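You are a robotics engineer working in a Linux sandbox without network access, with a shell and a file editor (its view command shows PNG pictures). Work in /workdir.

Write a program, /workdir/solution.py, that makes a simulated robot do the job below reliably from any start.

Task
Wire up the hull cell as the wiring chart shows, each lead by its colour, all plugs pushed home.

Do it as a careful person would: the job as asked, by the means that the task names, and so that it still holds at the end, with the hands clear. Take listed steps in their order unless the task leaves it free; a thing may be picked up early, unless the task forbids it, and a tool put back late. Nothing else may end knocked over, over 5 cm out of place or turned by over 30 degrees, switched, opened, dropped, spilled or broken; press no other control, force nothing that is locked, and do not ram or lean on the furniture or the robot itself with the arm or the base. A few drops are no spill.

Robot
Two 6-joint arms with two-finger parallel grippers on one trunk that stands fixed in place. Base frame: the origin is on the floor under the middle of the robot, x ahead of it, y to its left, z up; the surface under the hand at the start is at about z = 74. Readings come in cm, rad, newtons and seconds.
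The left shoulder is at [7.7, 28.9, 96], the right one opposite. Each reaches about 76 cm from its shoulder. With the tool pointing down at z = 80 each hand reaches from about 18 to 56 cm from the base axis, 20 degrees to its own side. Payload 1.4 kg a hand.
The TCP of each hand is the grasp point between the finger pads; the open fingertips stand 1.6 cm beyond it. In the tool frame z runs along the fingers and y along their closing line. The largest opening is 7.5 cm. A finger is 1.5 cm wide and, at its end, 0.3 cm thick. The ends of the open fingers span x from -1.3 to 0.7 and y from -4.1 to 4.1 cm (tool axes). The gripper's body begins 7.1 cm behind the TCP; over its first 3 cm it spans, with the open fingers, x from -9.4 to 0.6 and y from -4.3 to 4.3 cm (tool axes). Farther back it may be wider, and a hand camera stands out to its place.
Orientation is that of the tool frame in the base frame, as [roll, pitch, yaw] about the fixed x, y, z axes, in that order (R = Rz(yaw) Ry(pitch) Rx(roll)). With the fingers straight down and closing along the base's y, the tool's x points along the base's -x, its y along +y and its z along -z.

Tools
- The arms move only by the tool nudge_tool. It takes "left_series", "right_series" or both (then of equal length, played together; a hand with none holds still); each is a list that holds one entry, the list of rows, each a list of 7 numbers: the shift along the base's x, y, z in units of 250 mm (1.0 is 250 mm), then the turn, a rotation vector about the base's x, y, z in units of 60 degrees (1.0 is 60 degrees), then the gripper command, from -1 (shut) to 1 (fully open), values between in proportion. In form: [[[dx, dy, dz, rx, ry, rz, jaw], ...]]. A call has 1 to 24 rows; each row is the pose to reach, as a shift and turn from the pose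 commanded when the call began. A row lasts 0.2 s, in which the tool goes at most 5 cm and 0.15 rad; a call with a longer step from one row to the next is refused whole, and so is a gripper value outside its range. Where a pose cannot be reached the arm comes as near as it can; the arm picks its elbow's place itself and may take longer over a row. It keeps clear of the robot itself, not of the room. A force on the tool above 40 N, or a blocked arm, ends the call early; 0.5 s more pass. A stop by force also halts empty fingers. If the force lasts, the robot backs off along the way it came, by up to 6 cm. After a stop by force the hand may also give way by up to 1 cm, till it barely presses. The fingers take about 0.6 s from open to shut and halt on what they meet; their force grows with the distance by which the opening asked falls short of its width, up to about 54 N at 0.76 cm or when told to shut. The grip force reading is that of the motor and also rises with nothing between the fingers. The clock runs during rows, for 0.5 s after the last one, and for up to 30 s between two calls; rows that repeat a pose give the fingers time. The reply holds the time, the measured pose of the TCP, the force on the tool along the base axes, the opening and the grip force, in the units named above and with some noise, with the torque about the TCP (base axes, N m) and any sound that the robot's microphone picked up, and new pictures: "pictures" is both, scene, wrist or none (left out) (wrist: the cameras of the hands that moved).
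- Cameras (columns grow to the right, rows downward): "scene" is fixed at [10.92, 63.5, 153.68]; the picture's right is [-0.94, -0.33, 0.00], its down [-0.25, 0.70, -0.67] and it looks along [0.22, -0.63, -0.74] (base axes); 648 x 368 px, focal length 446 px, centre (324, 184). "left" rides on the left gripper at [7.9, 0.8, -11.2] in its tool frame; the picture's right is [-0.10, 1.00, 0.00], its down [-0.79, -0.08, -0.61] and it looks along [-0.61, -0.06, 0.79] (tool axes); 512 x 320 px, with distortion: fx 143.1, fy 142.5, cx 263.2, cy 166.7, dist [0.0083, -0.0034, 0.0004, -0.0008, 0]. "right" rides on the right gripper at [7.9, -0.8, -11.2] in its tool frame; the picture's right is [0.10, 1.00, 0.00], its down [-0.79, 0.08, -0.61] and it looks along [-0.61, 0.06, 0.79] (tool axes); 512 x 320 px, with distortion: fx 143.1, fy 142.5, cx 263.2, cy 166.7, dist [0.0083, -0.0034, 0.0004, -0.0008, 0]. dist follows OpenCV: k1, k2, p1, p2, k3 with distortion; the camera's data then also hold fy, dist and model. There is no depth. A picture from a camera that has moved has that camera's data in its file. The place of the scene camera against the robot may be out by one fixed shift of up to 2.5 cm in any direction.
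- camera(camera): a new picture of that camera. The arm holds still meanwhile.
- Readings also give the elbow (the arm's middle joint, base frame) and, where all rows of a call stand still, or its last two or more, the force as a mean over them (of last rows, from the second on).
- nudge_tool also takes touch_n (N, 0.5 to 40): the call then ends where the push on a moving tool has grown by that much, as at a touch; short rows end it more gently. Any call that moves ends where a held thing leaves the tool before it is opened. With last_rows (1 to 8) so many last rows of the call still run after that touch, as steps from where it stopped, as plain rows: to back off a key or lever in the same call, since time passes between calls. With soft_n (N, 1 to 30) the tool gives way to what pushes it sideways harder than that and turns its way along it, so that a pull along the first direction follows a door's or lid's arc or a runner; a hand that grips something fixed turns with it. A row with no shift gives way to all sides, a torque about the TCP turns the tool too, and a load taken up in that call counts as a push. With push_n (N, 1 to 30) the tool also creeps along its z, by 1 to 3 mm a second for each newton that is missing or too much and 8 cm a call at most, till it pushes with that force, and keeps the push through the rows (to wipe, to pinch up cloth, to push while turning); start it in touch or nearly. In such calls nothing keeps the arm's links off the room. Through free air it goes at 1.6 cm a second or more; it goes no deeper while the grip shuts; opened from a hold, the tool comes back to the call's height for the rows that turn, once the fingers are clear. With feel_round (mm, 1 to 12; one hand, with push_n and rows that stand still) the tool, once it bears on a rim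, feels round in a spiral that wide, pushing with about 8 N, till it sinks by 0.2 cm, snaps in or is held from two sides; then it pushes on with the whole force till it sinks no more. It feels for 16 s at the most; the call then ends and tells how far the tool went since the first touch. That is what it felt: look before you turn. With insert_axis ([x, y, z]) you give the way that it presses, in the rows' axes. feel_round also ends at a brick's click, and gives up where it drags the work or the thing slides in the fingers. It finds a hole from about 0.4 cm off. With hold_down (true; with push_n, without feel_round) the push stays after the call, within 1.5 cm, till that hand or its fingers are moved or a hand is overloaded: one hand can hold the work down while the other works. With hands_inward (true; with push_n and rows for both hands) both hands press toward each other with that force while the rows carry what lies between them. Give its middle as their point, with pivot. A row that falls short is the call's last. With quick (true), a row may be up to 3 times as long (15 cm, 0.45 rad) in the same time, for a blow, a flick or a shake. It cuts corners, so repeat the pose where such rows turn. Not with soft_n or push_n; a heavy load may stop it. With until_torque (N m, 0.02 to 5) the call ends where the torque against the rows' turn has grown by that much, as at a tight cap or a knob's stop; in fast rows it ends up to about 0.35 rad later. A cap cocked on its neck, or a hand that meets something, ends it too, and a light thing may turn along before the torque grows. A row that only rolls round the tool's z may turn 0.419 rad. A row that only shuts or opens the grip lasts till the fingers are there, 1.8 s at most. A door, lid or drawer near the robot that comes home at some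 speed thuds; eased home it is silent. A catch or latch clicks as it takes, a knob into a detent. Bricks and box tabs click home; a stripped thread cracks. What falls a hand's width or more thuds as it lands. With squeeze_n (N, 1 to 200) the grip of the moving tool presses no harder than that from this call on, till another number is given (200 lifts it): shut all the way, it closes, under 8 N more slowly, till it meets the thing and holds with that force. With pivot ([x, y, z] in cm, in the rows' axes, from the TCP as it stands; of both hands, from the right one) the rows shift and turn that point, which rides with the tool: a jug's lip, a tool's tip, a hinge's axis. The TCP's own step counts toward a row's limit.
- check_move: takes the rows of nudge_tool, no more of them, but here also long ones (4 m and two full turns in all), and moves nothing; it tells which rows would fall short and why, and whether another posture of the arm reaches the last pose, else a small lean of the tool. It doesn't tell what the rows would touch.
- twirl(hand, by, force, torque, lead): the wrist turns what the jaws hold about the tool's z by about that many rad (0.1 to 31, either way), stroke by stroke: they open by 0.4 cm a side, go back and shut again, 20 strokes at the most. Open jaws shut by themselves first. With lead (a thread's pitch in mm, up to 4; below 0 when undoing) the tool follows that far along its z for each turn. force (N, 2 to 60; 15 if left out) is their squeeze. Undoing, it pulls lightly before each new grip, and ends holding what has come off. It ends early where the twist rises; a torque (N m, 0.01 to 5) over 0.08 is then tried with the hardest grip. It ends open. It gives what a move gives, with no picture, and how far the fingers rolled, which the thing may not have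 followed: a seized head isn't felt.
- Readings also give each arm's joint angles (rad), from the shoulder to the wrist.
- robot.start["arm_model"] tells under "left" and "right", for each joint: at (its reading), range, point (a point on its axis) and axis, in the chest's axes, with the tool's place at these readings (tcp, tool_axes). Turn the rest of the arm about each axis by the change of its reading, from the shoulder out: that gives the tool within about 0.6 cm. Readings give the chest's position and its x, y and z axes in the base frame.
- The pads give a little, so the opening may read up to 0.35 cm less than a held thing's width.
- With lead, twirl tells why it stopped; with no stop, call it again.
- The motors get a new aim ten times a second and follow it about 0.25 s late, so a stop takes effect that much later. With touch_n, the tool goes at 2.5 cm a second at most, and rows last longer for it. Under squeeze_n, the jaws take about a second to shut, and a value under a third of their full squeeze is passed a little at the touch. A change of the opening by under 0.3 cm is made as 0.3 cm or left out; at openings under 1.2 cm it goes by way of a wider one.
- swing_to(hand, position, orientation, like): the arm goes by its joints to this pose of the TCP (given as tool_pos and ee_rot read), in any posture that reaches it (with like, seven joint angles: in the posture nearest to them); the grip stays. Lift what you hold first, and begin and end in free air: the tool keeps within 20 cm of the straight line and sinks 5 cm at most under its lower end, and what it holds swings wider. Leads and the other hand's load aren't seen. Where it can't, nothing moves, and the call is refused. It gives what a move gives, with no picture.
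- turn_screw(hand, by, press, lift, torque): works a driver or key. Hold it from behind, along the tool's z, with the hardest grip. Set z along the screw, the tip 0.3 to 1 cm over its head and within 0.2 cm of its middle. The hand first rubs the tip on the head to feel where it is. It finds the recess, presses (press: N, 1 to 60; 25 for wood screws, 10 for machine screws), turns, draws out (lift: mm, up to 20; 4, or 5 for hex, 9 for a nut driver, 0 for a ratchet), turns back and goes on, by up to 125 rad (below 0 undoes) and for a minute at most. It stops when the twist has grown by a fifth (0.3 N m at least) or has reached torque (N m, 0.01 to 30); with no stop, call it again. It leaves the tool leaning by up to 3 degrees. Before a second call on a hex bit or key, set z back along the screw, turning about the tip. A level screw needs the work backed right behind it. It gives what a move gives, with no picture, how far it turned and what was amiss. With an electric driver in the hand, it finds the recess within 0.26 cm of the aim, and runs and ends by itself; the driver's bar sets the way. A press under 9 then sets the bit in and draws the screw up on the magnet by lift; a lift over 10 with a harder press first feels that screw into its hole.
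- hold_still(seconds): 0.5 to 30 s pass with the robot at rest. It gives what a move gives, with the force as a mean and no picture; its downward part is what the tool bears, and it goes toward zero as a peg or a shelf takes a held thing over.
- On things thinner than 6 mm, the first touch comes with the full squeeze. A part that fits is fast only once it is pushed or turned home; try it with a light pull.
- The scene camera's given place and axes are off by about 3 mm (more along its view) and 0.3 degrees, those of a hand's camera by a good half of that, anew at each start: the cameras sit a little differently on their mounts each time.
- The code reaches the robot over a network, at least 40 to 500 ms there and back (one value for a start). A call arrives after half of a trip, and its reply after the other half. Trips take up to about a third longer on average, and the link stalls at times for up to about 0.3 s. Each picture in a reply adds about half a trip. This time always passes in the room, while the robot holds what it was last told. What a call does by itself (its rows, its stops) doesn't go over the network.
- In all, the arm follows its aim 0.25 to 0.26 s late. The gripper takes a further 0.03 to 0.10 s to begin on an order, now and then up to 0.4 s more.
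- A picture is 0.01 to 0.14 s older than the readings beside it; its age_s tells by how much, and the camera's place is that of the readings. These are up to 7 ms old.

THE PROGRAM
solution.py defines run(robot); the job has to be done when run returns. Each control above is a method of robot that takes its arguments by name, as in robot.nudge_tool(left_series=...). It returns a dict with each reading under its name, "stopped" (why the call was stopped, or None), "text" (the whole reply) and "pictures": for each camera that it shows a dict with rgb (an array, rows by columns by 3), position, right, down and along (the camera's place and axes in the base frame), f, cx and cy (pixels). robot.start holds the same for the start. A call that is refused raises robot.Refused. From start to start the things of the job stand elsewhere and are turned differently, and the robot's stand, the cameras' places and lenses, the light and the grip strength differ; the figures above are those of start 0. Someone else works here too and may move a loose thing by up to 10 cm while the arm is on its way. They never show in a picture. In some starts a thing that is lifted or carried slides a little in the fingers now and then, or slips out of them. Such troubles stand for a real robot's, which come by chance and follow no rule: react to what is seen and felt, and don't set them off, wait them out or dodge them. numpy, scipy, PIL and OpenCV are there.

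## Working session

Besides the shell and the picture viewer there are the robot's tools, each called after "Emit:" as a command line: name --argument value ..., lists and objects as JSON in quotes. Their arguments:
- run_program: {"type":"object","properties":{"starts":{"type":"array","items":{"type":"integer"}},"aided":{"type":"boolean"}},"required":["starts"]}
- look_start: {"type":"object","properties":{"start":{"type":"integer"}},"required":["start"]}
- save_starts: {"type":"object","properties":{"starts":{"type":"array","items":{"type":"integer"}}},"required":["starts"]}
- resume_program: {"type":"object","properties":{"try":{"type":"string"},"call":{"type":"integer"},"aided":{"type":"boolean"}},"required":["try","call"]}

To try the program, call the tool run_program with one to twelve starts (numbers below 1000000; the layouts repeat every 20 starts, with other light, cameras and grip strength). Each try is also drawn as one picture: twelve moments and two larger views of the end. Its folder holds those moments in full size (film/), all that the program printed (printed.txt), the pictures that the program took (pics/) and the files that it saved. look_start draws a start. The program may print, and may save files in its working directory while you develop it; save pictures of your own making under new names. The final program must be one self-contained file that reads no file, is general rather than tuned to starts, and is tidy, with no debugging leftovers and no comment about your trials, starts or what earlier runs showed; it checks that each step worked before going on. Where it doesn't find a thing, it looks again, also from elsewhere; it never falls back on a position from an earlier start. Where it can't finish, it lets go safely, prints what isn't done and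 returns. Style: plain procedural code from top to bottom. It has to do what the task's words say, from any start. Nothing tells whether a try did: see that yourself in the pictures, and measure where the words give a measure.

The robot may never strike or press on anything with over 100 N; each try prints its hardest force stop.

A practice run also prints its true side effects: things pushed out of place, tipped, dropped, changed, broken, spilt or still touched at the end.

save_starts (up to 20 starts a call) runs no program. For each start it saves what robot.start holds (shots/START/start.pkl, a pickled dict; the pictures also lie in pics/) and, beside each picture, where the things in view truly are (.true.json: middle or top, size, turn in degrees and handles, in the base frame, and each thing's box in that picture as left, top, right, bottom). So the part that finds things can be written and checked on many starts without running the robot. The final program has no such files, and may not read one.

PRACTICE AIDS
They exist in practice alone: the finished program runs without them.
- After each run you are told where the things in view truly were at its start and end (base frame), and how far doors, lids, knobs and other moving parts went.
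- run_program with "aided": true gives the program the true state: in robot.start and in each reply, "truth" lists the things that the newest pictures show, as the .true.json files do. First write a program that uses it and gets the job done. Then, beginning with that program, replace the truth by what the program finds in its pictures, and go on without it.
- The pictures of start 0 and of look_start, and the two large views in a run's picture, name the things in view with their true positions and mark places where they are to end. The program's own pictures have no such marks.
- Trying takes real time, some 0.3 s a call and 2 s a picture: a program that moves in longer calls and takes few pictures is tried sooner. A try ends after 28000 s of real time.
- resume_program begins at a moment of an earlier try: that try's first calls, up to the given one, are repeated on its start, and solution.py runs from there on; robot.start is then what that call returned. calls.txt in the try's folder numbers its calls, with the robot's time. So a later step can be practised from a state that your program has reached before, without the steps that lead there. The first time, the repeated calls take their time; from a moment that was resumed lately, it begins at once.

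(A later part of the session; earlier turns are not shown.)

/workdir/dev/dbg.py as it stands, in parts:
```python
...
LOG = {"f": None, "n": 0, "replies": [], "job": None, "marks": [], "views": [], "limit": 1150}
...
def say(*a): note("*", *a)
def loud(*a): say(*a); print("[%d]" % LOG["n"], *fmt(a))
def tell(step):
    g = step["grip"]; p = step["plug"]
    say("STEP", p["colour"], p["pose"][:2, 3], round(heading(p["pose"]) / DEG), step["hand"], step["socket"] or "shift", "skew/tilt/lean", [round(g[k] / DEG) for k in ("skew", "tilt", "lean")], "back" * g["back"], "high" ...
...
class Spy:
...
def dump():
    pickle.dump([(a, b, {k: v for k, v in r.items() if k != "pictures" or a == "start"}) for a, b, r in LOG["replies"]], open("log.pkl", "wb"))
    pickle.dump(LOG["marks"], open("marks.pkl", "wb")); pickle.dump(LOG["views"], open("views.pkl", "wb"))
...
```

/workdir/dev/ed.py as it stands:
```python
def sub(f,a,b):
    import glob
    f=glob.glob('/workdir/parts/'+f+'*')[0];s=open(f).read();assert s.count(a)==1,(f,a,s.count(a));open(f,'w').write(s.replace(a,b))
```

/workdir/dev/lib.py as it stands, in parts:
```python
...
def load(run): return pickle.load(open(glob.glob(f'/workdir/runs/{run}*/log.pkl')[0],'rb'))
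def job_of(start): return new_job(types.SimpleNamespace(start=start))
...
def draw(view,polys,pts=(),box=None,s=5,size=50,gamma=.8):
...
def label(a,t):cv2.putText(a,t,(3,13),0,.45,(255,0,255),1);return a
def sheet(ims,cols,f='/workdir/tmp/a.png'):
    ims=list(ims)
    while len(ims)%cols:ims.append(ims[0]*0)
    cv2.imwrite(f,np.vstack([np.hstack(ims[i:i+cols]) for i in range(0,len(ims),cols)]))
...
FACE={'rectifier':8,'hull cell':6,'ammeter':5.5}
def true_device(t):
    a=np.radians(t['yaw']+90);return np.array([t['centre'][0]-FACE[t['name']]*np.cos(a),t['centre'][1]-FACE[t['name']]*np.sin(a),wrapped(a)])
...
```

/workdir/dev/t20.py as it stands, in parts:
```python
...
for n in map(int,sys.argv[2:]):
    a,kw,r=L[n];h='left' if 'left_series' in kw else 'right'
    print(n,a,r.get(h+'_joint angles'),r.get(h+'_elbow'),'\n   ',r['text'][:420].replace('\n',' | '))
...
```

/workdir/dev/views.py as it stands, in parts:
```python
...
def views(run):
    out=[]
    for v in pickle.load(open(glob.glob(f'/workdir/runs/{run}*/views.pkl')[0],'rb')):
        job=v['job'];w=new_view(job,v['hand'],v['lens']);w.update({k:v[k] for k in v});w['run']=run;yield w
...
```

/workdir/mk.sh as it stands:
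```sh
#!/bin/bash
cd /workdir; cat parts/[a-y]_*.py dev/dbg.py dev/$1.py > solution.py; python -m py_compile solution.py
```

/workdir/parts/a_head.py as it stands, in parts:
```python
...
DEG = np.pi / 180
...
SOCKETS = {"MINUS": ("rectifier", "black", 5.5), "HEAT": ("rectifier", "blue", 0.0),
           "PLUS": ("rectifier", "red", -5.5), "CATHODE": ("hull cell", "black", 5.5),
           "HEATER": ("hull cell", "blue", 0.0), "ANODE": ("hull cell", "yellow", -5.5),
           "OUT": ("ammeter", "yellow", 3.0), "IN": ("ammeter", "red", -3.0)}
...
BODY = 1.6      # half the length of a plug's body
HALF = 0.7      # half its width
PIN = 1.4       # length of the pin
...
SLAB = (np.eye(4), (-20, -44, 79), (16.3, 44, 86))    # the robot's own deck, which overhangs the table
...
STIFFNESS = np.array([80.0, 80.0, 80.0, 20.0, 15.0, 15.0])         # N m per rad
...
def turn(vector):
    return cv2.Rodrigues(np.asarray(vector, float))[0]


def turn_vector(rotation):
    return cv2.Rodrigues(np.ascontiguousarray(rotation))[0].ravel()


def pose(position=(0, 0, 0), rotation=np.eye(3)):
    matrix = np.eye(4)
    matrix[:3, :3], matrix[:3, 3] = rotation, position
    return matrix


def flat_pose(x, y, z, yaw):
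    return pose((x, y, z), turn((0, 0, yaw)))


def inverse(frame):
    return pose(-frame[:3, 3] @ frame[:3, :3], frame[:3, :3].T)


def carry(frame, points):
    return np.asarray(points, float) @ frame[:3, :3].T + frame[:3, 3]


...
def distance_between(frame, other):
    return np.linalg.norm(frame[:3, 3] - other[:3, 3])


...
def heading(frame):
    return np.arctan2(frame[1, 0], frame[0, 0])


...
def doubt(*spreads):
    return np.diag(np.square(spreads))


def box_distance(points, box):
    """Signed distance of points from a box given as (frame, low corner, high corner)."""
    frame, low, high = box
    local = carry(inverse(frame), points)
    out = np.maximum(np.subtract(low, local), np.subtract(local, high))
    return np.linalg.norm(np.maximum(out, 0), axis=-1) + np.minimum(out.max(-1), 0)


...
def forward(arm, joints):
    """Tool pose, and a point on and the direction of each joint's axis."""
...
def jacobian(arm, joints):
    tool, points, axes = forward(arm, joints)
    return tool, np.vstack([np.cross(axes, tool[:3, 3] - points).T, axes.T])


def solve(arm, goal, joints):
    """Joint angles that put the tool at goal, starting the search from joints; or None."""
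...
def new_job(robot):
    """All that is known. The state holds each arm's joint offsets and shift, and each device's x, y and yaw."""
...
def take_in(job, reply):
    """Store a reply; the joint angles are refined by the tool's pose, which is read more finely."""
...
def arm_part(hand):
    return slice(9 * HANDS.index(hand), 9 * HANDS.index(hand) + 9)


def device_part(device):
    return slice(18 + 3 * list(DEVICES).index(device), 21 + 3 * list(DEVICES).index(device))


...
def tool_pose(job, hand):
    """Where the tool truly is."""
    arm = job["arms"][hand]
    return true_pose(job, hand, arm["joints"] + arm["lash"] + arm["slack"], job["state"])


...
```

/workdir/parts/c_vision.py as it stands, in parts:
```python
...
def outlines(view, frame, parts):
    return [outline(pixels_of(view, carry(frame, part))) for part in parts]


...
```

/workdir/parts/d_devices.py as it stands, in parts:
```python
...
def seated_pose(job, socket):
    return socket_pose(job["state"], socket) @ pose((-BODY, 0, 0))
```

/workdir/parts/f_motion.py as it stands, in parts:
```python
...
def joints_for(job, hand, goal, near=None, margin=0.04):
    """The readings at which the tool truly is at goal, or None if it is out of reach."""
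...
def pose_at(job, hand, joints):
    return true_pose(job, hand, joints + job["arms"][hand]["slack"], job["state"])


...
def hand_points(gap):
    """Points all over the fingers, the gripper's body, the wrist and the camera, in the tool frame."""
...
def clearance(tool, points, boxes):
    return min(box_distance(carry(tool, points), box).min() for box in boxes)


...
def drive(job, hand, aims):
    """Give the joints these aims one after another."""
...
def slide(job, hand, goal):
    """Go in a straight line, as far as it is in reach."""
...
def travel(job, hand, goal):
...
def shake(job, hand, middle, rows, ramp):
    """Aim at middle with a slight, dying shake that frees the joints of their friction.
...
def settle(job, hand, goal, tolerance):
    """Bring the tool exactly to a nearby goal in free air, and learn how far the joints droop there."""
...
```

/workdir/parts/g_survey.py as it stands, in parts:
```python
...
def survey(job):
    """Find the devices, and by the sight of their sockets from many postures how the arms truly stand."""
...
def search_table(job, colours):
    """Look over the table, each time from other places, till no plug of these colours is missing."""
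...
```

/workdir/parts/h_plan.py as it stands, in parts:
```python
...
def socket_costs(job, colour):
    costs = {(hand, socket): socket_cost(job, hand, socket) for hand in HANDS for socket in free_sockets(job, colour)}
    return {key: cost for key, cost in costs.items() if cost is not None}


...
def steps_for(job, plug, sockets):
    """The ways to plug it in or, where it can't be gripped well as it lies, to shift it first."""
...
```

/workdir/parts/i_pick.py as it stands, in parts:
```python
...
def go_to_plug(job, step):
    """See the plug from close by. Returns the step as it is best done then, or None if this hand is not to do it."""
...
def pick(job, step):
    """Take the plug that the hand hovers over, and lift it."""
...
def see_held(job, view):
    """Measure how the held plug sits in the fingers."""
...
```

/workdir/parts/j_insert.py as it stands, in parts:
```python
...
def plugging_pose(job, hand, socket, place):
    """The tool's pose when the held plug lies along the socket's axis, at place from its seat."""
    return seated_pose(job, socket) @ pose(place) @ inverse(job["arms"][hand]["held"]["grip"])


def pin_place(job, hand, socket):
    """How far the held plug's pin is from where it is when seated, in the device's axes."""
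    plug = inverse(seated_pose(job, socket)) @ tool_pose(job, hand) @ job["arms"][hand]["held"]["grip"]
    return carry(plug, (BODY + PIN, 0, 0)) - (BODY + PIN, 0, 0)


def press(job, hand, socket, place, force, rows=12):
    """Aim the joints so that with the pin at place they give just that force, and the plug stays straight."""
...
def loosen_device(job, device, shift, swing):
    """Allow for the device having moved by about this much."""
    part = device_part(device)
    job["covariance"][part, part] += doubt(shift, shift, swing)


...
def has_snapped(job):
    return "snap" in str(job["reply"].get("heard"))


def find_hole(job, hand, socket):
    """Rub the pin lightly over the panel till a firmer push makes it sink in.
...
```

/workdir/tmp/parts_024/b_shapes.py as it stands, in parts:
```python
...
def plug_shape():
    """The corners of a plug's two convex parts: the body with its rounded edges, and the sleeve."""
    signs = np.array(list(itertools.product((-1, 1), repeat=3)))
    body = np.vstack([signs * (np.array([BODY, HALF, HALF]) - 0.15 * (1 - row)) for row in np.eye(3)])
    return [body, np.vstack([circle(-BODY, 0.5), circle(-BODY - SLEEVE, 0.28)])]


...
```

```bash
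cd /workdir/dev; cat > ins.py <<'E'
from lib import *
import re
def insertions(run):
    d=glob.glob(f'/workdir/runs/{run}*')[0]
    L=load(run);V=pickle.load(open(d+'/views.pkl','rb'));N=open(d+'/notes.txt').read().split('\n')
    out=[];so=None
    for l in N:
        m=re.match(r'\[(\d+)\] (.*)',l)
        if not m:continue
        n,t=int(m[1]),m[2]
        if t.startswith('* STEP'):
            w=[x for x in t.split() if x in SOCKETS];so=w[0] if w else None;hand='left' if ' left ' in t else 'right';col=t.split()[2]
        if t.startswith('* lined up'):
            v=[v for v in V if v['n']<=n][-1];cur=dict(run=run,so=so,hand=hand,col=col,job=v['job'],truth=v['truth'],calls=[],n=n,res='?',L=L);out.append(cur)
        if t.startswith('rub'):cur['calls']+=[(n-1,1),(n,10)]
        if t.startswith('push'):cur['calls'].append((n,int(t.split()[1])))
        if t.startswith('* snap') or t.startswith('* NO snap'):cur['res']=t[2:]
    return out
def wrench(I,n):
    r=I['L'][n][2];h=I['hand'];job=I['job'];take_in(job,r);arm=job['arms'][h]
    tool,J=jacobian(arm,arm['joints']);J=J.copy();J[:3]/=100
    tau=J.T@np.r_[r[h+'_ft_force'],r[h+'_moment']]
    return arm['joints'].copy(),tau
if __name__=='__main__':
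  for run in sys.argv[1:]:
    for I in insertions(run):
        print(run,I['n'],I['hand'],I['col'],I['so'],I['res'])
        if not I['calls']:continue
        h=I['hand'];job=I['job'];arm=job['arms'][h];seat=seated_pose(job,I['so'])
        k=max(i for i,c in enumerate(I['calls']) if c[1]==1);q0,_=wrench(I,I['calls'][k][0]);T0=tool_pose(job,h);pin=carry(T0@arm['held']['grip'],(BODY+1.0,0,0))
        err=job['state'][arm_part(h)];t,J=jacobian(arm,q0+err[:6]);J=J.copy();J[:3]+=np.cross(J[3:].T,pin-T0[:3,3]).T;J[:3]/=100
        for n,f in I['calls'][k:][[slice(None),slice(None,None,2)][len(I['calls'])-k>7]]:
            q,tau=wrench(I,n);W=-np.linalg.solve(J.T,tau);R=seat[:3,:3]
            P=inverse(seat)@tool_pose(job,h)@arm['held']['grip']
            print('   %2d F'%f,(W[:3]@R).round(0),'M',W[3:]@R,'rot',(turn_vector(P[:3,:3])/DEG).round(1),'pin',pin_place(job,h,I['so']))
E
python ins.py 027_start3 027_start10 | cut -c1-120
```

```text
027_start3 62 right yellow ANODE snap 20 1.88
    1 F [1. 2. 1.] M [-0.11  0.12 -0.07] rot [ 0.6  0.8 -0.3] pin [-1.03  0.22  0.03]
   10 F [ 6. -0.  2.] M [-0.12  0.03 -0.05] rot [ 1.6  1.3 -0.1] pin [-0.44  0.06  0.01]
   13 F [10.  1. -1.] M [-0.04  0.13 -0.03] rot [ 1.6  1.3 -0.2] pin [ 0.08  0.05 -0.05]
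   17 F [12. -1. -5.] M [-0.07 -0.01  0.05] rot [ 2.   1.5 -0.5] pin [ 0.66 -0.05 -0.13]
027_start3 93 left yellow OUT snap 23 1.45
    1 F [ 2.  0. -1.] M [ 0.07  0.01 -0.02] rot [-0.5  1.5 -0.5] pin [-1.04 -0.17 -0.04]
   10 F [ 7. -2.  3.] M [0.11 0.06 0.14] rot [-1.4  1.5 -0.2] pin [-0.34 -0.05  0.1 ]
   13 F [12. -1. -1.] M [ 0.01  0.13 -0.02] rot [-0.9  2.3 -0.5] pin [-0.12  0.04  0.  ]
   17 F [13.  2. -8.] M [-0.05 -0.14 -0.12] rot [-0.7  2.4 -0.5] pin [-0.01  0.09 -0.1 ]
   20 F [14.  1. -8.] M [-0.13 -0.03 -0.15] rot [-1.1  2.1 -0.3] pin [ 0.41  0.16 -0.13]
027_start3 119 left blue HEATER snap 32 1.79
    1 F [-0. -1.  1.] M [0.07 0.02 0.07] rot [-0.7  0.7  0.4] pin [-1.25 -0.15 -0.03]
   13 F [ 9. -1.  0.] M [ 0.02  0.17 -0.06] rot [-1.   1.   0.7] pin [-0.25 -0.03 -0.05]
   20 F [16.  0. -9.] M [-0.11 -0.16 -0.07] rot [-0.5  1.6  0.4] pin [-0.06  0.04 -0.09]
   26 F [ 19.   1. -12.] M [-0.18 -0.33 -0.1 ] rot [-0.5  1.9  0.6] pin [ 0.14  0.13 -0.14]
027_start3 149 left blue HEAT ?
    1 F [ 4. -0. -1.] M [-0.02  0.08 -0.01] rot [-0.  -0.4  0.3] pin [-1.37  0.01  0.01]
   13 F [10. -1. -0.] M [-0.05  0.23 -0.05] rot [-0.1  0.1  0.3] pin [-0.63  0.21  0.11]
   20 F [15. -1. -8.] M [ 0.   -0.08 -0.06] rot [-0.   0.5  0.3] pin [-0.49  0.22 -0.05]
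   26 F [20. -0. -8.] M [ 0.01 -0.24 -0.09] rot [-0.   0.8  0.5] pin [-0.35  0.23 -0.04]
   32 F [ 24.  -2. -12.] M [ 0.01 -0.45 -0.03] rot [-0.   1.3  0.5] pin [-0.19  0.27 -0.06]
027_start3 185 left blue HEAT snap 20 1.23
    1 F [ 5. -1. -1.] M [0.05 0.21 0.07] rot [-0.3 -3.4 -0.5] pin [-0.92 -0.12  0.2 ]
   10 F [ 6. -1.  3.] M [0.06 0.23 0.04] rot [-0.2 -3.5 -0.3] pin [-0.25 -0.12  0.41]
   13 F [13. -1. -2.] M [ 0.03  0.16 -0.01] rot [-0.  -2.7 -0.1] pin [-0.09 -0.03  0.31]
   17 F [11. -0. -3.] M [ 0.    0.08 -0.01] rot [ 0.  -2.8 -0.2] pin [ 0.31 -0.03  0.32]
027_start3 212 left red PLUS snap 23 1.37
    1 F [ 4. -0. -0.] M [-0.    0.19 -0.04] rot [-0.4  0.7 -0.5] pin [-1.14 -0.16 -0.04]
   10 F [ 4. -1.  5.] M [ 0.03  0.23 -0.02] rot [-0.2  0.1  0.1] pin [-0.45 -0.15  0.15]
   13 F [8. 0. 0.] M [-0.03  0.14 -0.05] rot [0.2 1.1 0. ] pin [-0.28 -0.12  0.09]
   17 F [12. -1. -6.] M [ 0.02 -0.04 -0.06] rot [ 0.1  1.3 -0.1] pin [-0.15 -0.08  0.05]
   20 F [12.  0. -6.] M [-0.09  0.01 -0.07] rot [-0.   1.1  0. ] pin [ 0.23 -0.04 -0.01]
027_start3 242 left red IN snap 20 1.58
    1 F [ 2. -1.  1.] M [0.1  0.07 0.04] rot [-0.3 -0.5 -0.3] pin [-1.06 -0.19  0.02]
   10 F [ 6. -2.  2.] M [0.02 0.12 0.09] rot [-1.1 -0.4  0.2] pin [-0.21 -0.04  0.1 ]
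   13 F [12. -3. -2.] M [-0.03  0.02  0.11] rot [-0.4  0.4 -0.4] pin [0.04 0.05 0.01]
   17 F [14. -0. -6.] M [-0.04 -0.04 -0.07] rot [-0.6  0.4 -0.2] pin [ 0.5   0.16 -0.1 ]
027_start10 63 left blue HEAT snap 26 1.30
    1 F [ 2. -0. -0.] M [-0.01  0.09 -0.  ] rot [0.2 1.5 0.1] pin [-1.2   0.01 -0.05]
   10 F [ 4. -0.  4.] M [0.04 0.2  0.01] rot [-0.1  0.8  0.6] pin [-0.54  0.1   0.18]
   13 F [11. -1. -3.] M [0.03 0.27 0.08] rot [0.2 1.8 0.5] pin [-0.36  0.18  0.03]
   17 F [12.  1. -5.] M [-0.1   0.3   0.01] rot [0.1 2.3 0.4] pin [-0.26  0.26 -0.04]
   20 F [13.  1. -8.] M [-0.08  0.13  0.06] rot [0.1 2.6 0.3] pin [-0.25  0.29 -0.15]
   23 F [13.  2. -8.] M [-0.12  0.22 -0.07] rot [0.  1.9 0.5] pin [ 0.11  0.28 -0.23]
027_start10 141 left black MINUS snap 32 1.35
    1 F [ 4. -1. -0.] M [0.02 0.23 0.02] rot [ 0.1  0.  -0.4] pin [-0.89  0.    0.06]
   13 F [10. -0. -3.] M [-0.02  0.17  0.01] rot [-0.   0.8 -0.4] pin [-0.15  0.23  0.22]
   20 F [12.  1. -9.] M [-0.1  -0.07 -0.06] rot [-0.1  1.2 -0.4] pin [-0.07  0.3   0.02]
   26 F [ 17.   1. -12.] M [-0.01 -0.01  0.08] rot [-0.2  1.5 -0.6] pin [ 0.06  0.36 -0.02]
027_start10 240 right yellow ANODE snap 23 1.46
    1 F [ 3. -0. -0.] M [-0.09  0.07 -0.03] rot [ 1.5 -2.   1.2] pin [-0.95  0.12  0.07]
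   10 F [ 5. -0.  3.] M [-0.02  0.03 -0.08] rot [ 1.2 -2.2  0.2] pin [-0.42  0.03  0.23]
   13 F [8. 0. 1.] M [ 0.01  0.1  -0.02] rot [ 1.2 -1.7  0.2] pin [-0.14  0.07  0.16]
   17 F [13. -1. -4.] M [0.11 0.09 0.13] rot [ 0.9 -1.7  0.2] pin [0.06 0.05 0.08]
   20 F [13. -0. -6.] M [0.09 0.02 0.  ] rot [ 1.1 -1.8  0.4] pin [0.47 0.01 0.07]
027_start10 279 left red PLUS NO snap 38 1.28
    1 F [ 2. -1.  0.] M [-0.08  0.06 -0.02] rot [1. 0. 0.] pin [-1.14 -0.08 -0.03]
   13 F [10.  1. -1.] M [-0.06  0.22 -0.02] rot [-0.1  0.9 -0.7] pin [-0.57  0.33  0.03]
   20 F [13.  1. -8.] M [-0.03  0.08  0.19] rot [-0.1  1.4 -0.6] pin [-0.54  0.47 -0.2 ]
   26 F [ 18.   2. -10.] M [-0.07  0.23  0.14] rot [ 0.3  1.6 -0.6] pin [-0.44  0.58 -0.25]
   32 F [ 23.  -1. -12.] M [0.01 0.11 0.36] rot [ 0.   2.1 -0.4] pin [-0.18  0.75 -0.18]
   38 F [ 27.   1. -12.] M [-0.09 -0.04  0.26] rot [ 0.   2.8 -0.4] pin [ 0.01  0.89 -0.08]
027_start10 331 right red IN snap 29 1.46
    1 F [ 1.  1. -3.] M [-0.02 -0.09 -0.06] rot [-0.   0.1  0. ] pin [-1.01  0.2   0.09]
   10 F [6. 1. 5.] M [-0.09  0.15 -0.06] rot [ 0.5 -0.1  0. ] pin [-0.41  0.06  0.28]
   13 F [13.  2. -2.] M [-0.03  0.03  0.05] rot [0.  0.9 0.1] pin [-0.28  0.01  0.18]
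   17 F [13. -0. -5.] M [0.07 0.07 0.14] rot [-0.   1.   0.1] pin [-0.25  0.01  0.13]
   20 F [16.  1. -8.] M [ 0.01 -0.13  0.08] rot [0.  1.2 0.1] pin [-0.22 -0.05  0.1 ]
   23 F [ 16.  -0. -10.] M [ 0.05 -0.19  0.12] rot [-0.   1.3  0. ] pin [-0.17 -0.09  0.05]
   26 F [18. -0. -6.] M [-0.04  0.07  0.07] rot [ 0.4  0.6 -0.1] pin [ 0.3  -0.13 -0.05]
027_start10 361 right yellow OUT snap 23 1.32
    1 F [ 5.  1. -0.] M [-0.05  0.18 -0.03] rot [0.1 1.6 0.4] pin [-0.91  0.15 -0.01]
   10 F [ 4. -0.  4.] M [0.07 0.03 0.01] rot [0.7 1.3 0.2] pin [-0.29  0.07  0.16]
   13 F [10.  0. -2.] M [0.03 0.07 0.05] rot [0.3 2.1 0.2] pin [-0.06  0.03  0.08]
   17 F [14.  1. -6.] M [ 0.03 -0.09  0.01] rot [0.1 2.3 0.1] pin [ 0.03 -0.02  0.03]
   20 F [12. -1. -7.] M [ 0.06 -0.08  0.13] rot [ 0.3  2.  -0.1] pin [ 0.41 -0.05 -0.05]
027_start10 389 left blue HEATER NO snap 38 1.82
    1 F [ 2. -2. -0.] M [0.12 0.13 0.1 ] rot [-1.1  1.2 -0.1] pin [-1.22 -0.02  0.08]
   13 F [13. -1. -3.] M [-0.02  0.4   0.  ] rot [-1.7  2.4  0.1] pin [-0.32  0.5  -0.  ]
   20 F [ 16.   3. -11.] M [-0.18  0.06  0.03] rot [-1.   3.   0.4] pin [-0.23  0.75 -0.3 ]
   26 F [ 19.   4. -13.] M [-0.25  0.11  0.03] rot [-1.   3.5  0.3] pin [-0.11  0.96 -0.41]
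   32 F [ 27.   1. -12.] M [-0.06  0.38  0.12] rot [-1.2  4.3  0.5] pin [ 0.1   1.25 -0.38]
   38 F [ 31.  -1. -13.] M [-0.01  0.17  0.27] rot [-1.2  5.2  0.8] pin [ 0.58  1.68 -0.38]
027_start10 412 left blue HEATER snap 23 1.43
    1 F [ 2. -1. -0.] M [ 0.04  0.16 -0.05] rot [ 0.   1.4 -0. ] pin [-1.32  0.06 -0.03]
   10 F [ 7. -2.  3.] M [-0.03  0.22  0.09] rot [-0.9  1.6  0.6] pin [-0.53  0.4   0.11]
   13 F [10.  2. -3.] M [-0.06  0.14 -0.04] rot [-0.3  2.5  0.1] pin [-0.31  0.55 -0.07]
   17 F [13.  2. -5.] M [-0.11  0.18  0.  ] rot [-0.1  2.9 -0. ] pin [-0.23  0.68 -0.23]
   20 F [16.  0. -8.] M [0.09 0.25 0.16] rot [-0.6  3.   0.2] pin [ 0.13  0.76 -0.38]
```

```bash
cd /workdir/dev; cat u6.py views.py
```

```text
from views import *
ims=[]
for v in views('024_start6'):
    if v['n'] in (346,349,384,387,423,426):
        job=v['job'];held=job['arms'][v['hand']]['held']
        T={t['name']:t for t in v['truth']};yp=[t for t in v['truth'] if t['name']=='yellow plug' ]
        print(v['n'],[t['centre'] for t in yp],(v['tool']@held['grip'])[:3,3],true_device(T['hull cell']),job['state'][21:24], true_device(T['ammeter']) if 'ammeter' in T else '')
        P=outlines(v,v['tool']@held['grip'],plug_shape())+[pixels_of(v,carry(socket_pose(job['state'],'ANODE'),circle(0,1)))]
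        ims.append(label(draw(v,P,s=5,size=40),str(v['n'])))
sheet(ims,3)
from lib import *
import time
def views(run):
    out=[]
    for v in pickle.load(open(glob.glob(f'/workdir/runs/{run}*/views.pkl')[0],'rb')):
        job=v['job'];w=new_view(job,v['hand'],v['lens']);w.update({k:v[k] for k in v});w['run']=run;yield w
def loose_truth(v):
    return [(c,p,d) for c,p,d in true_plugs(v['truth'] or []) if p[2]<77]
```

```bash
cd /workdir/dev; cat > u9.py <<'E'
from views import *
# held-plug crops: RUN:n,n,n ...
ims=[]
for a in sys.argv[1:]:
  run,ns=a.split(':');ns=list(map(int,ns.split(',')))
  V=list(views(run))
  for i,v in enumerate(V):
    if v['n'] in ns:
        job=v['job'];held=job['arms'][v['hand']]['held'];c=held['colour']
        see_held(job,v) if 0 else None
        f=v['tool']@held['grip']
        yp=min([t for t in v['truth'] if t['name']==c+' plug'],key=lambda t:np.linalg.norm(t['centre']-f[:3,3]))
        off=np.mean([true_device(t)[:2]-job['state'][device_part(t['name'])][:2] for t in v['truth'] if t['name'] in FACE],0)
        print(run,v['n'],c,'true-est',np.array(yp['centre'])-f[:3,3]-np.r_[off,0],'tilt',yp.get('tilt'),yp.get('foot_top_z'),'est pitch %.1f'%(np.arcsin(f[2,0])/DEG),'yaw',yp['yaw'],round(heading(f)/DEG))
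        ims.append(label(draw(v,outlines(v,f,plug_shape()),s=4,size=36,gamma=.55),str(v['n'])))
sheet(ims,5)
E
python u9.py 027_start7:57,60,92,95,98,140,143,176,179,240,243,276,279 027_start10:276,279,386,389 027_start3:146,149
```

```text
027_start7 57 black true-est [ 0.61  0.05 -0.06] tilt 90 [76.8, 78.3] est pitch -0.1 yaw 15.0 3
027_start7 60 black true-est [ 0.69  0.02 -0.01] tilt 86 [75.0, 76.8] est pitch -0.3 yaw 13.0 2
027_start7 92 black true-est [-0.45  0.57  0.06] tilt 87 [77.1, 78.8] est pitch 0.1 yaw 9.0 2
027_start7 95 black true-est [ 0.46  0.07 -0.09] tilt 92 [75.7, 77.3] est pitch -0.0 yaw 165.0 5
027_start7 98 black true-est [ 0.41  0.09 -0.08] tilt 91 [75.1, 76.5] est pitch -0.4 yaw 143.0 3
027_start7 140 black true-est [-0.46  0.06 -0.49] tilt 90 [76.7, 78.2] est pitch 0.3 yaw 88.0 3
027_start7 143 black true-est [-0.35  0.01  0.11] tilt 89 [75.1, 76.6] est pitch -0.2 yaw 67.0 5
027_start7 240 black true-est [ 0.15 -0.   -0.15] tilt 90 [76.9, 78.4] est pitch 1.1 yaw -18.0 3
027_start7 243 black true-est [ 0.31 -0.14  0.16] tilt 84 [75.3, 77.3] est pitch 0.3 yaw -174.0 3
027_start7 276 black true-est [ 0.2  -0.04 -0.07] tilt 89 [76.8, 78.3] est pitch 1.0 yaw -111.0 3
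027_start7 279 black true-est [0.18 0.01 0.17] tilt 86 [75.2, 77.1] est pitch 0.3 yaw -166.0 3
027_start10 276 red true-est [ 0.28 -0.01 -0.15] tilt 90 [76.7, 78.1] est pitch 0.0 yaw 109.0 10
027_start10 279 red true-est [ 0.33 -0.04 -0.1 ] tilt 91 [75.1, 76.6] est pitch -0.4 yaw 51.0 11
027_start10 386 blue true-est [ 4.22 -1.68 -0.68] tilt 90 [76.3, 77.8] est pitch -0.3 yaw 59.0 10
027_start10 389 blue true-est [ 4.1  -1.73 -0.1 ] tilt 91 [75.3, 76.8] est pitch 0.1 yaw 124.0 11
027_start3 146 blue true-est [ 0.43  0.14 -0.03] tilt 91 [76.7, 78.2] est pitch -0.4 yaw -81.0 7
027_start3 149 blue true-est [0.51 0.2  0.03] tilt 91 [75.2, 76.7] est pitch -0.6 yaw -85.0 7
```

View /workdir/tmp/a.png

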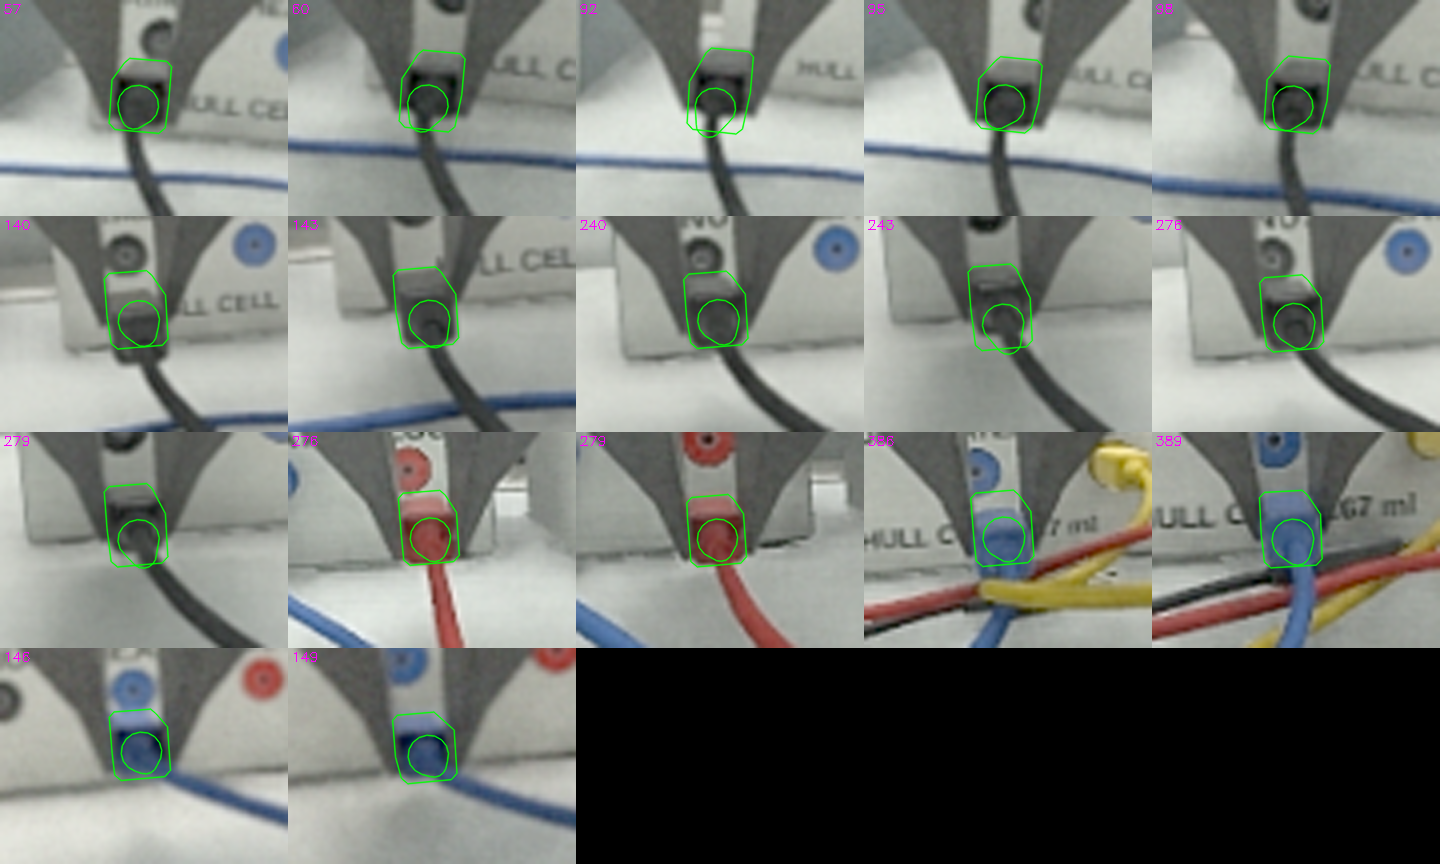

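```bash
cd /workdir/dev; cat > t24.py <<'E'
from ins import *
L=load('027_start2');job=job_of(L[0][2]);arm=job['arms']['left']
M=pickle.load(open('/workdir/runs/027_start2/marks.pkl','rb'))
for n in (84,145):
    j=[m for m in M if m[0]<n][-1][2];aim=j['arms']['left']['aim'];f0=forward(arm,aim)[0];print([m[0] for m in M if m[0]<n][-1])
    for i,r in enumerate(L[n][1]['left_series'][0]):
        r=np.array(r);f=pose(f0[:3,3]+r[:3]*25,turn(r[3:6]*60*DEG)@f0[:3,:3]);aim=solve(arm,f,aim)
        P=hand_points(0);d=box_distance(carry(f,P),SLAB);t=pose_at(j,'left',aim)
        print(n,i+1,f[:3,3],'read %.1f true %.1f'%(d.min(),clearance(t,P,[SLAB])),P[d.argmin()],carry(f,P[d.argmin()]),aim)
for run in ('027_start2','027_start3','027_start7','027_start10'):
    V=pickle.load(open(glob.glob(f'/workdir/runs/{run}*/views.pkl')[0],'rb'));s=''
    for v in V:
        held=v['job']['arms'][v['hand']]['held']
        if not held:s+='' if s.endswith('\n') else '\n';continue
        f=v['tool']@held['grip'];c=held['colour']
        T=[t for t in v['truth'] if t['name']==c+' plug']
        if not T:continue
        t=min(T,key=lambda t:np.linalg.norm(t['centre']-f[:3,3]))
        s+=' %s%d:%+.0f'%(c[:3],v['n'],t['tilt']-90-np.arcsin(f[2,0])/DEG)
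    print(run,s.replace('\n',' |'))
E
python t24.py
```

```text
83
84 1 [34.88 26.32 83.02] read 7.9 true 7.7 [  9.9   2.  -13.3] [24.16 13.71 85.28] [0.43 0.17 2.38 0.44 2.35 1.35]
84 2 [34.53 24.53 82.92] read 6.4 true 6.3 [  9.9   2.  -13.3] [22.73 12.93 85.18] [0.49 0.16 2.4  0.4  2.35 1.32]
84 3 [34.19 22.75 82.83] read 5.1 true 4.9 [  9.9   2.  -13.3] [21.4  12.24 85.08] [0.55 0.15 2.42 0.36 2.34 1.28]
84 4 [33.85 20.96 82.75] read 3.9 true 3.6 [  9.9   2.  -13.3] [20.18 11.64 84.99] [0.61 0.14 2.43 0.32 2.33 1.23]
84 5 [33.51 19.18 82.66] read 2.8 true 2.5 [  9.9   2.  -13.3] [19.06 11.11 84.89] [0.66 0.14 2.44 0.28 2.33 1.19]
84 6 [33.19 17.38 82.62] read 1.8 true 1.5 [  9.9   2.  -13.3] [18.07 10.64 84.83] [0.72 0.14 2.45 0.24 2.32 1.14]
84 7 [32.56 15.87 81.74] read 0.6 true 0.3 [  9.9   2.  -13.3] [16.94 10.47 84.17] [0.77 0.18 2.45 0.2  2.3  1.09]
84 8 [32.26 14.07 81.67] read -0.1 true -0.4 [  9.9   2.  -13.3] [16.22 10.09 84.09] [0.81 0.18 2.45 0.15 2.29 1.03]
84 9 [31.88 12.36 81.53] read -0.7 true -1.1 [  9.9   2.  -13.3] [15.56  9.82 83.97] [0.86 0.19 2.45 0.11 2.27 0.98]
84 10 [31.88 12.36 81.53] read -0.7 true -1.1 [  9.9   2.  -13.3] [15.56  9.82 83.97] [0.86 0.19 2.45 0.11 2.27 0.98]
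144
145 1 [29.06 31.09 83.21] read 7.6 true 7.3 [ 0.6  4.6 -7.1] [23.76 26.12 87.59] [0.35 0.16 2.4  0.81 2.36 1.9 ]
145 2 [29.25 29.98 83.15] read 7.4 true 7.0 [ 0.6  4.6 -7.1] [23.5  25.54 87.53] [0.4  0.14 2.42 0.76 2.37 1.83]
145 3 [29.44 28.87 83.09] read 6.2 true 5.9 [  9.9   2.  -13.3] [22.45 13.82 84.99] [0.44 0.12 2.44 0.71 2.38 1.76]
145 4 [29.63 27.76 83.03] read 4.9 true 4.7 [  9.9   2.  -13.3] [21.22 13.46 84.91] [0.49 0.1  2.47 0.65 2.38 1.69]
145 5 [29.83 26.65 82.98] read 3.8 true 3.5 [  9.9   2.  -13.3] [20.07 13.23 84.82] [0.53 0.08 2.49 0.59 2.39 1.6 ]
145 6 [30.02 25.54 82.92] read 2.7 true 2.4 [  9.9   2.  -13.3] [19.01 13.12 84.75] [0.57 0.06 2.51 0.52 2.39 1.52]
145 7 [30.02 24.11 82.63] read 1.6 true 1.2 [  9.9   2.  -13.3] [17.85 12.89 84.86] [0.6  0.05 2.54 0.45 2.36 1.43]
145 8 [30.22 23.01 82.58] read 0.7 true 0.4 [  9.9   2.  -13.3] [17.   13.03 84.78] [0.63 0.03 2.56 0.37 2.35 1.33]
145 9 [30.41 21.9  82.54] read -0.0 true -0.4 [  9.9   2.  -13.3] [16.28 13.27 84.7 ] [0.66 0.02 2.58 0.29 2.34 1.23]
145 10 [30.61 20.79 82.49] read -0.6 true -1.0 [  9.9   2.  -13.3] [15.7  13.6  84.62] [0.68 0.01 2.61 0.21 2.32 1.13]
145 11 [30.81 19.69 82.45] read -1.0 true -1.4 [  9.9   2.  -13.3] [15.26 13.99 84.55] [ 0.7  -0.    2.63  0.13  2.29  1.03]
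145 12 [31.01 18.58 82.41] read -1.3 true -1.5 [  9.9   2.  -13.3] [14.97 14.44 84.47] [ 0.72 -0.    2.65  0.05  2.26  0.93]
145 13 [31.22 17.47 82.39] read -1.5 true -1.5 [  9.9   2.  -13.3] [14.84 14.92 84.41] [ 0.73 -0.    2.66 -0.03  2.23  0.83]
145 14 [31.22 17.47 82.39] read -1.5 true -1.5 [  9.9   2.  -13.3] [14.84 14.92 84.41] [ 0.73 -0.    2.66 -0.03  2.23  0.83]
027_start2  | blu57:-1 blu60:+3 | blu86:+1 blu90:-1 | bla115:+1 bla119:-4 |
027_start3  | yel59:-2 yel62:+1 | yel90:-2 yel93:+2 | blu116:-1 blu119:+4 | blu146:+1 blu149:+2 | blu182:+0 blu185:-3 | red208:+8 red212:+2 | red238:-2 red242:+1 |
027_start7  | bla57:+0 bla60:-4 bla92:-3 bla95:+2 bla98:+1 | bla140:-0 bla143:-1 | bla175:+2 bla178:-1 | bla240:-1 bla243:-6 | bla276:-2 bla279:-4 | blu301:-2 blu304:+0 | blu335:-1 blu338:-9 | yel375:+1 yel379:-1 | red455:+1 red459:+1 |
027_start10  | blu60:+2 blu63:+2 | bla132:+1 bla135:-3 bla138:+2 bla141:+1 | yel237:+0 yel240:-2 | red276:-0 red279:+1 red305:-3 red307:-2 red310:+3 | red328:+1 red331:-1 | yel358:+1 yel361:+2 | blu386:+0 blu389:+1 blu409:+1 blu412:+2 |
```

```bash
cd /workdir/dev; python ins.py 027_start7 | cut -c1-120 | awk '/^027/{p=($0!~/ snap 2/ || $0~/NO/)} p'
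```

```text
027_start7 60 right black CATHODE NO snap 38 5.23
    1 F [-0. -1.  1.] M [-0.06  0.03  0.05] rot [-0.2  3.2  0.4] pin [-1.64  0.14  0.29]
   13 F [10.  2. -3.] M [-0.15  0.13 -0.11] rot [0.7 3.8 0.5] pin [-1.19 -0.23  0.2 ]
   20 F [12. -3. -9.] M [ 0.12 -0.06  0.08] rot [0.7 4.3 0.4] pin [-0.96 -0.35  0.05]
   26 F [17. -3. -8.] M [0.07 0.11 0.07] rot [1.3 4.8 0.1] pin [-0.46 -0.5  -0.62]
   32 F [ 21.  -4. -10.] M [ 0.11 -0.16  0.15] rot [1.6 5.5 0. ] pin [-0.22 -0.62 -0.61]
   38 F [15. -2.  1.] M [ 0.13 -0.41  0.04] rot [ 5.4  1.4 -3.2] pin [ 3.35 -1.61 -0.3 ]
027_start7 98 right black CATHODE NO snap 35 2.71
    1 F [ 1.  0. -0.] M [-0.02  0.07  0.04] rot [-0.1  0.2  0.1] pin [-1.21  0.06  0.02]
   13 F [11. -1. -3.] M [0.05 0.1  0.07] rot [ 0.6  0.9 -0.1] pin [-0.45 -0.18  0.05]
   20 F [16. -2. -9.] M [ 0.07 -0.05  0.12] rot [ 0.5  1.3 -0.2] pin [-0.37 -0.36 -0.17]
   26 F [ 16.  -3. -10.] M [ 0.1  -0.18  0.12] rot [ 1.2  1.9 -0.2] pin [-0.11 -0.48 -0.37]
   32 F [20. -1. -7.] M [ 0.16 -0.51  0.25] rot [ 3.6  1.1 -1.3] pin [ 1.48 -0.68 -0.3 ]
027_start7 178 left black MINUS ?
    1 F [-1.  0.  1.] M [-0.01 -0.07 -0.05] rot [-0.9  2.4  0.4] pin [-1.75 -0.43  0.23]
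   13 F [ 8. -0.  1.] M [0.05 0.17 0.07] rot [-0.7  2.9  0.5] pin [-1.05 -0.37  0.31]
   20 F [13.  0. -4.] M [0.04 0.08 0.04] rot [-0.5  3.4  0.4] pin [-0.87 -0.32 -0.05]
   26 F [16.  0. -5.] M [ 0.07 -0.02  0.1 ] rot [-0.8  4.   0.5] pin [-0.69 -0.22 -0.18]
   32 F [19.  1. -5.] M [-0.05 -0.09 -0.01] rot [-0.4  4.1  0.6] pin [-0.52 -0.11 -0.13]
027_start7 243 left black MINUS ?
    1 F [ 4. -0. -2.] M [0.03 0.17 0.  ] rot [-0.3 -3.9  0.9] pin [-1.23  0.11  0.11]
   13 F [13. -1. -2.] M [0.03 0.19 0.07] rot [-0.1 -3.2  0.7] pin [-0.42  0.04  0.21]
   20 F [18.  0. -9.] M [ 0.   -0.07  0.05] rot [ 0.1 -2.8  0.8] pin [-0.36  0.1   0.13]
   26 F [ 21.   1. -11.] M [-0.04 -0.1  -0.05] rot [-0.1 -2.8  0.8] pin [-0.25  0.08  0.15]
   32 F [26.  0. -9.] M [-0.03 -0.07  0.01] rot [ 0.  -2.3  0.8] pin [-0.1   0.09  0.21]
```

```bash
cd /workdir/dev; cat > /tmp/e.py <<'E'
import sys;sys.path.insert(0,'/workdir/dev')
from ed import sub
sub('i','''    along = (tool @ held)[:3, 0] @ error
    arm["held"] = {"colour": plug["colour"], "grip": held @ pose((along, 0, 0)), "anchor"''','''    arm["held"] = {"colour": plug["colour"], "grip": held @ pose(error @ (tool @ held)[:3, :3] * (1, 0, 0.7)), "anchor"''')
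sub('i','''for pitch in (0, 12 * DEG, -12 * DEG):''','''for pitch in np.array([0, 8, -8, 16, -16]) * DEG:''')
sub('i','''doubt(0.1, across, 0.2, 0.02, 0.06, 0.02)''','''doubt(0.1, across, 0.2, 0.02, 0.015, 0.01)''')
sub('i','''fit["share"] - 0.5 * abs(pitch)''','''fit["share"] - abs(pitch)''')
sub('j','''    if pin_place(job, hand, socket)[0] > -3 and np.linalg.norm(pin_place(job, hand, socket)) < 4:
        slide(job, hand, plugging_pose(job, hand, socket, (-6.4, 0, 0)))
    rings = set()
    for side in (0, 0, 4, -4):
        before = seated_pose(job, socket)
        if np.linalg.norm(pin_place(job, hand, socket) - (-6.4, side, 0)) > 2:
            travel(job, hand, plugging_pose(job, hand, socket, (-6.5, side, 3)))
        slide(job, hand, plugging_pose(job, hand, socket, (-6.4, side, -0.5 - 1.2 * bool(rings))))
''','''    if np.linalg.norm(pin_place(job, hand, socket)) < 3:
        slide(job, hand, standing_back(job, hand, socket, 0, 0))
    rings = set()
    for side in (0, 0, 4, -4):
        before = seated_pose(job, socket)
        if distance_between(tool_pose(job, hand), standing_back(job, hand, socket, side, 0)) > 2:
            travel(job, hand, standing_back(job, hand, socket, side, 3))
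        slide(job, hand, standing_back(job, hand, socket, side, -0.5 - 1.2 * bool(rings)))
''')
sub('j','''def line_up(''','''def standing_back(job, hand, socket, side, height):
    """The tool's pose with the pin some way before the socket, as far as the robot's deck leaves room."""
    for back in (6.4, 5.5, 4.7, 4.0, 3.4):
        tool = plugging_pose(job, hand, socket, (-back, side, height))
        if deck_clearance(job, hand, tool) > 1.2:
            break
    return tool


def line_up(''')
sub('f','''def line_to(''','''def deck_clearance(job, hand, tool):
    """The hand's distance from the robot's deck, as it truly is and as the robot reckons it."""
    joints = joints_for(job, hand, tool, margin=-0.1)
    frames = [tool] if joints is None else [tool, forward(job["arms"][hand], joints)[0]]
    return min(clearance(frame, hand_points(2 * HALF), [SLAB]) for frame in frames)


def line_to(''')
E
python /tmp/e.py
cat > x8.py <<'E'

def true_plug(job, hand):
    r = job["robot"].camera(camera=hand); held = job["arms"][hand]["held"]; f = tool_pose(job, hand) @ held["grip"]; c = held["colour"]
    T = r["truth"]; t = min([t for t in T if t["name"] == c + " plug"], key=lambda t: np.linalg.norm(t["centre"] - f[:3, 3]))
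    e = min(np.array([l for l in T if l["name"] == c + " lead"][0]["corners"]), key=lambda e: np.linalg.norm(e - t["centre"]))
    d = [x for x in T if x["name"] == "rectifier"]
    if d: LOG["dev"] = d[0]
    d = LOG["dev"]; a = np.radians(d["yaw"] + 90); F = flat_pose(d["centre"][0] - 8 * np.cos(a), d["centre"][1] - 8 * np.sin(a), 78.2, a)
    return t["tilt"] - 90, carry(inverse(F), t["centre"]) - (-1.5, SOCKETS[LOG["socket"]][2], 0), carry(inverse(F), e) - (-4.4, SOCKETS[LOG["socket"]][2], 0), d["centre"][:2]
def wrench_now(job, hand, socket):
    arm, r = job["arms"][hand], job["reply"]
    J = jacobian(arm, arm["joints"])[1]; J[:3] /= 100; tau = J.T @ np.r_[r[hand + "_ft_force"], r[hand + "_moment"]]
    return -np.linalg.solve(LOG["J"].T, tau)
def pin_jacobian(job, hand, socket):
    arm = job["arms"][hand]; T = tool_pose(job, hand); pin = carry(T @ arm["held"]["grip"], (BODY + 1.0, 0, 0))
    J = jacobian(arm, arm["joints"] + job["state"][arm_part(hand)][:6])[1]; J[:3] += np.cross(J[3:].T, pin - T[:3, 3]).T; J[:3] /= 100
    R = seated_pose(job, socket)[:3, :3]; LOG["J"] = block_diag(R.T, R.T) @ J
def twist(job, hand, base, p, y):
    c = pose((BODY + 1.0, 0, 0)); job["arms"][hand]["held"]["grip"] = base @ c @ pose((0, 0, 0), turn((0, -p * DEG, -y * DEG))) @ inverse(c)
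def rec(job, hand, socket, *a, pic=False):
    say("R", *a, "W", wrench_now(job, hand, socket), "pin", pin_place(job, hand, socket), "SNAP" * has_snapped(job), *(("true", *true_plug(job, hand)) if pic else ()))
def closed(job, hand, want, wiggle):
    arm = job["arms"][hand]; J = LOG["J"]
    middle = arm["aim"] + J.T @ (want - wrench_now(job, hand, None)) / STIFFNESS
    if wiggle:
        drive(job, hand, [middle + J.T @ (0, 0, 0, 0, wiggle * np.cos(a), wiggle * np.sin(a)) / STIFFNESS for a in np.arange(10) * 2 * np.pi / 5])
        if has_snapped(job): return
    shake(job, hand, middle, 6, 1)
def pull_out(job, hand, socket):
    for f in (0, 8, 12, 15, 18, 21, 24):
        closed(job, hand, np.array([-f, 0, -min(f / 3, 5), 0, 0, 0]), 0.4 * (f > 0)); rec(job, hand, socket, "pull", f)
        if f and wrench_now(job, hand, socket)[0] > -f + 5 and pin_place(job, hand, socket)[0] < -2.2: break
    job["arms"][hand]["droop"] *= 0.5
def run(robot):
    job = new_job(Spy(robot))
    try:
        survey(job); search_table(job, ["blue", "red"]); job["loose"] = [p for p in job["loose"] if p["colour"] in ("red", "blue")]
        steps = [s for p in job["loose"] for s in steps_for(job, p, {k: v for k, v in socket_costs(job, p["colour"]).items() if SOCKETS[k[1]][0] == "rectifier"}) if s["socket"] and p["pose"][1, 0] > 0]
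        step = go_to_plug(job, min(steps, key=lambda s: s["cost"])); tell(step); pick(job, step)
        hand, socket = step["hand"], step["socket"]; LOG["socket"] = socket; held = job["arms"][hand]["held"]
        rng = np.random.default_rng(int(abs(job["state"][18] * 1e3)))
        errs = [(0, 0), (0, 0), (0, 0), (4, 0), (-4, 0), (8, 0), (-8, 0), (0, 2.5), (0, -2.5), (0, 5), (0, -5)]
        for k, (p, y) in enumerate([(0, 0)] + [errs[i] for i in rng.permutation(len(errs))]):
            if job["reply"]["time"] > 900: break
            try:
                line_up(job, hand, socket)
                t = true_plug(job, hand)[0]; f = tool_pose(job, hand) @ held["grip"]; e = t - np.arcsin(f[2, 0]) / DEG
                twist(job, hand, held["grip"], e, 0); base = held["grip"]; twist(job, hand, base, p, y)
                mode = ["nodown", "down", "closed"][(k + int(job["state"][19] * 0 + len(socket))) % 3]
                say("TRIAL", k, mode, p, y, "pitch error was", e)
                settle(job, hand, plugging_pose(job, hand, socket, (-PIN - 1.0, 0, 0)), 0.25); pin_jacobian(job, hand, socket)
                face = find_hole(job, hand, socket)
                if face is None: say("no hole"); continue
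                start = place = press(job, hand, socket, pin_place(job, hand, socket) + (0.2, 0, 0), (12, 0, 0), 6); rec(job, hand, socket, "in", pic=True)
                if k == 0:
                    for p, y in ((0, 0), (0, 2), (0, 4), (0, 0), (0, -2), (0, -4), (0, 0), (3, 0), (6, 0), (0, 0), (-3, 0), (-6, 0), (0, 0)):
                        twist(job, hand, base, p, y); press(job, hand, socket, start, (5, 0, 0), 7); rec(job, hand, socket, "sweep", p, y, pic=True)
                done = has_snapped(job)
                for force in (14, 17, 20, 23, 26):
                    if done: break
                    if mode == "closed": closed(job, hand, np.array([force * 0.75, 0, -min(force - 9, 14) * 0.7, 0, 0, 0]), 0)
                    else: place = press(job, hand, socket, (place[0] + 0.2, *start[1:]), (force, 0, -min(force - 9, 14) * (mode == "down")), 6)
                    done = has_snapped(job); rec(job, hand, socket, mode, force, pic=done or force == 26)
                    if pin_place(job, hand, socket)[0] > 1.2: break
                for w in (0.3, 0.5, 0.8):
                    if done or pin_place(job, hand, socket)[0] > 1.2: break
                    closed(job, hand, np.array([18, 0, -6, 0, 0, 0]), w); done = has_snapped(job); rec(job, hand, socket, "wiggle", w, pic=done or w == 0.8)
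                pull_out(job, hand, socket); held["grip"] = base
                loosen_device(job, "rectifier", 0.3, 1.5 * DEG)
            except Trouble as t: say("TROUBLE", t); loosen_device(job, "rectifier", 0.3, 1.5 * DEG)
    except Exception: loud(traceback.format_exc()[-600:])
    finally: dump()
E
cd ..; ./mk.sh x8
```

```text
(no output)
```

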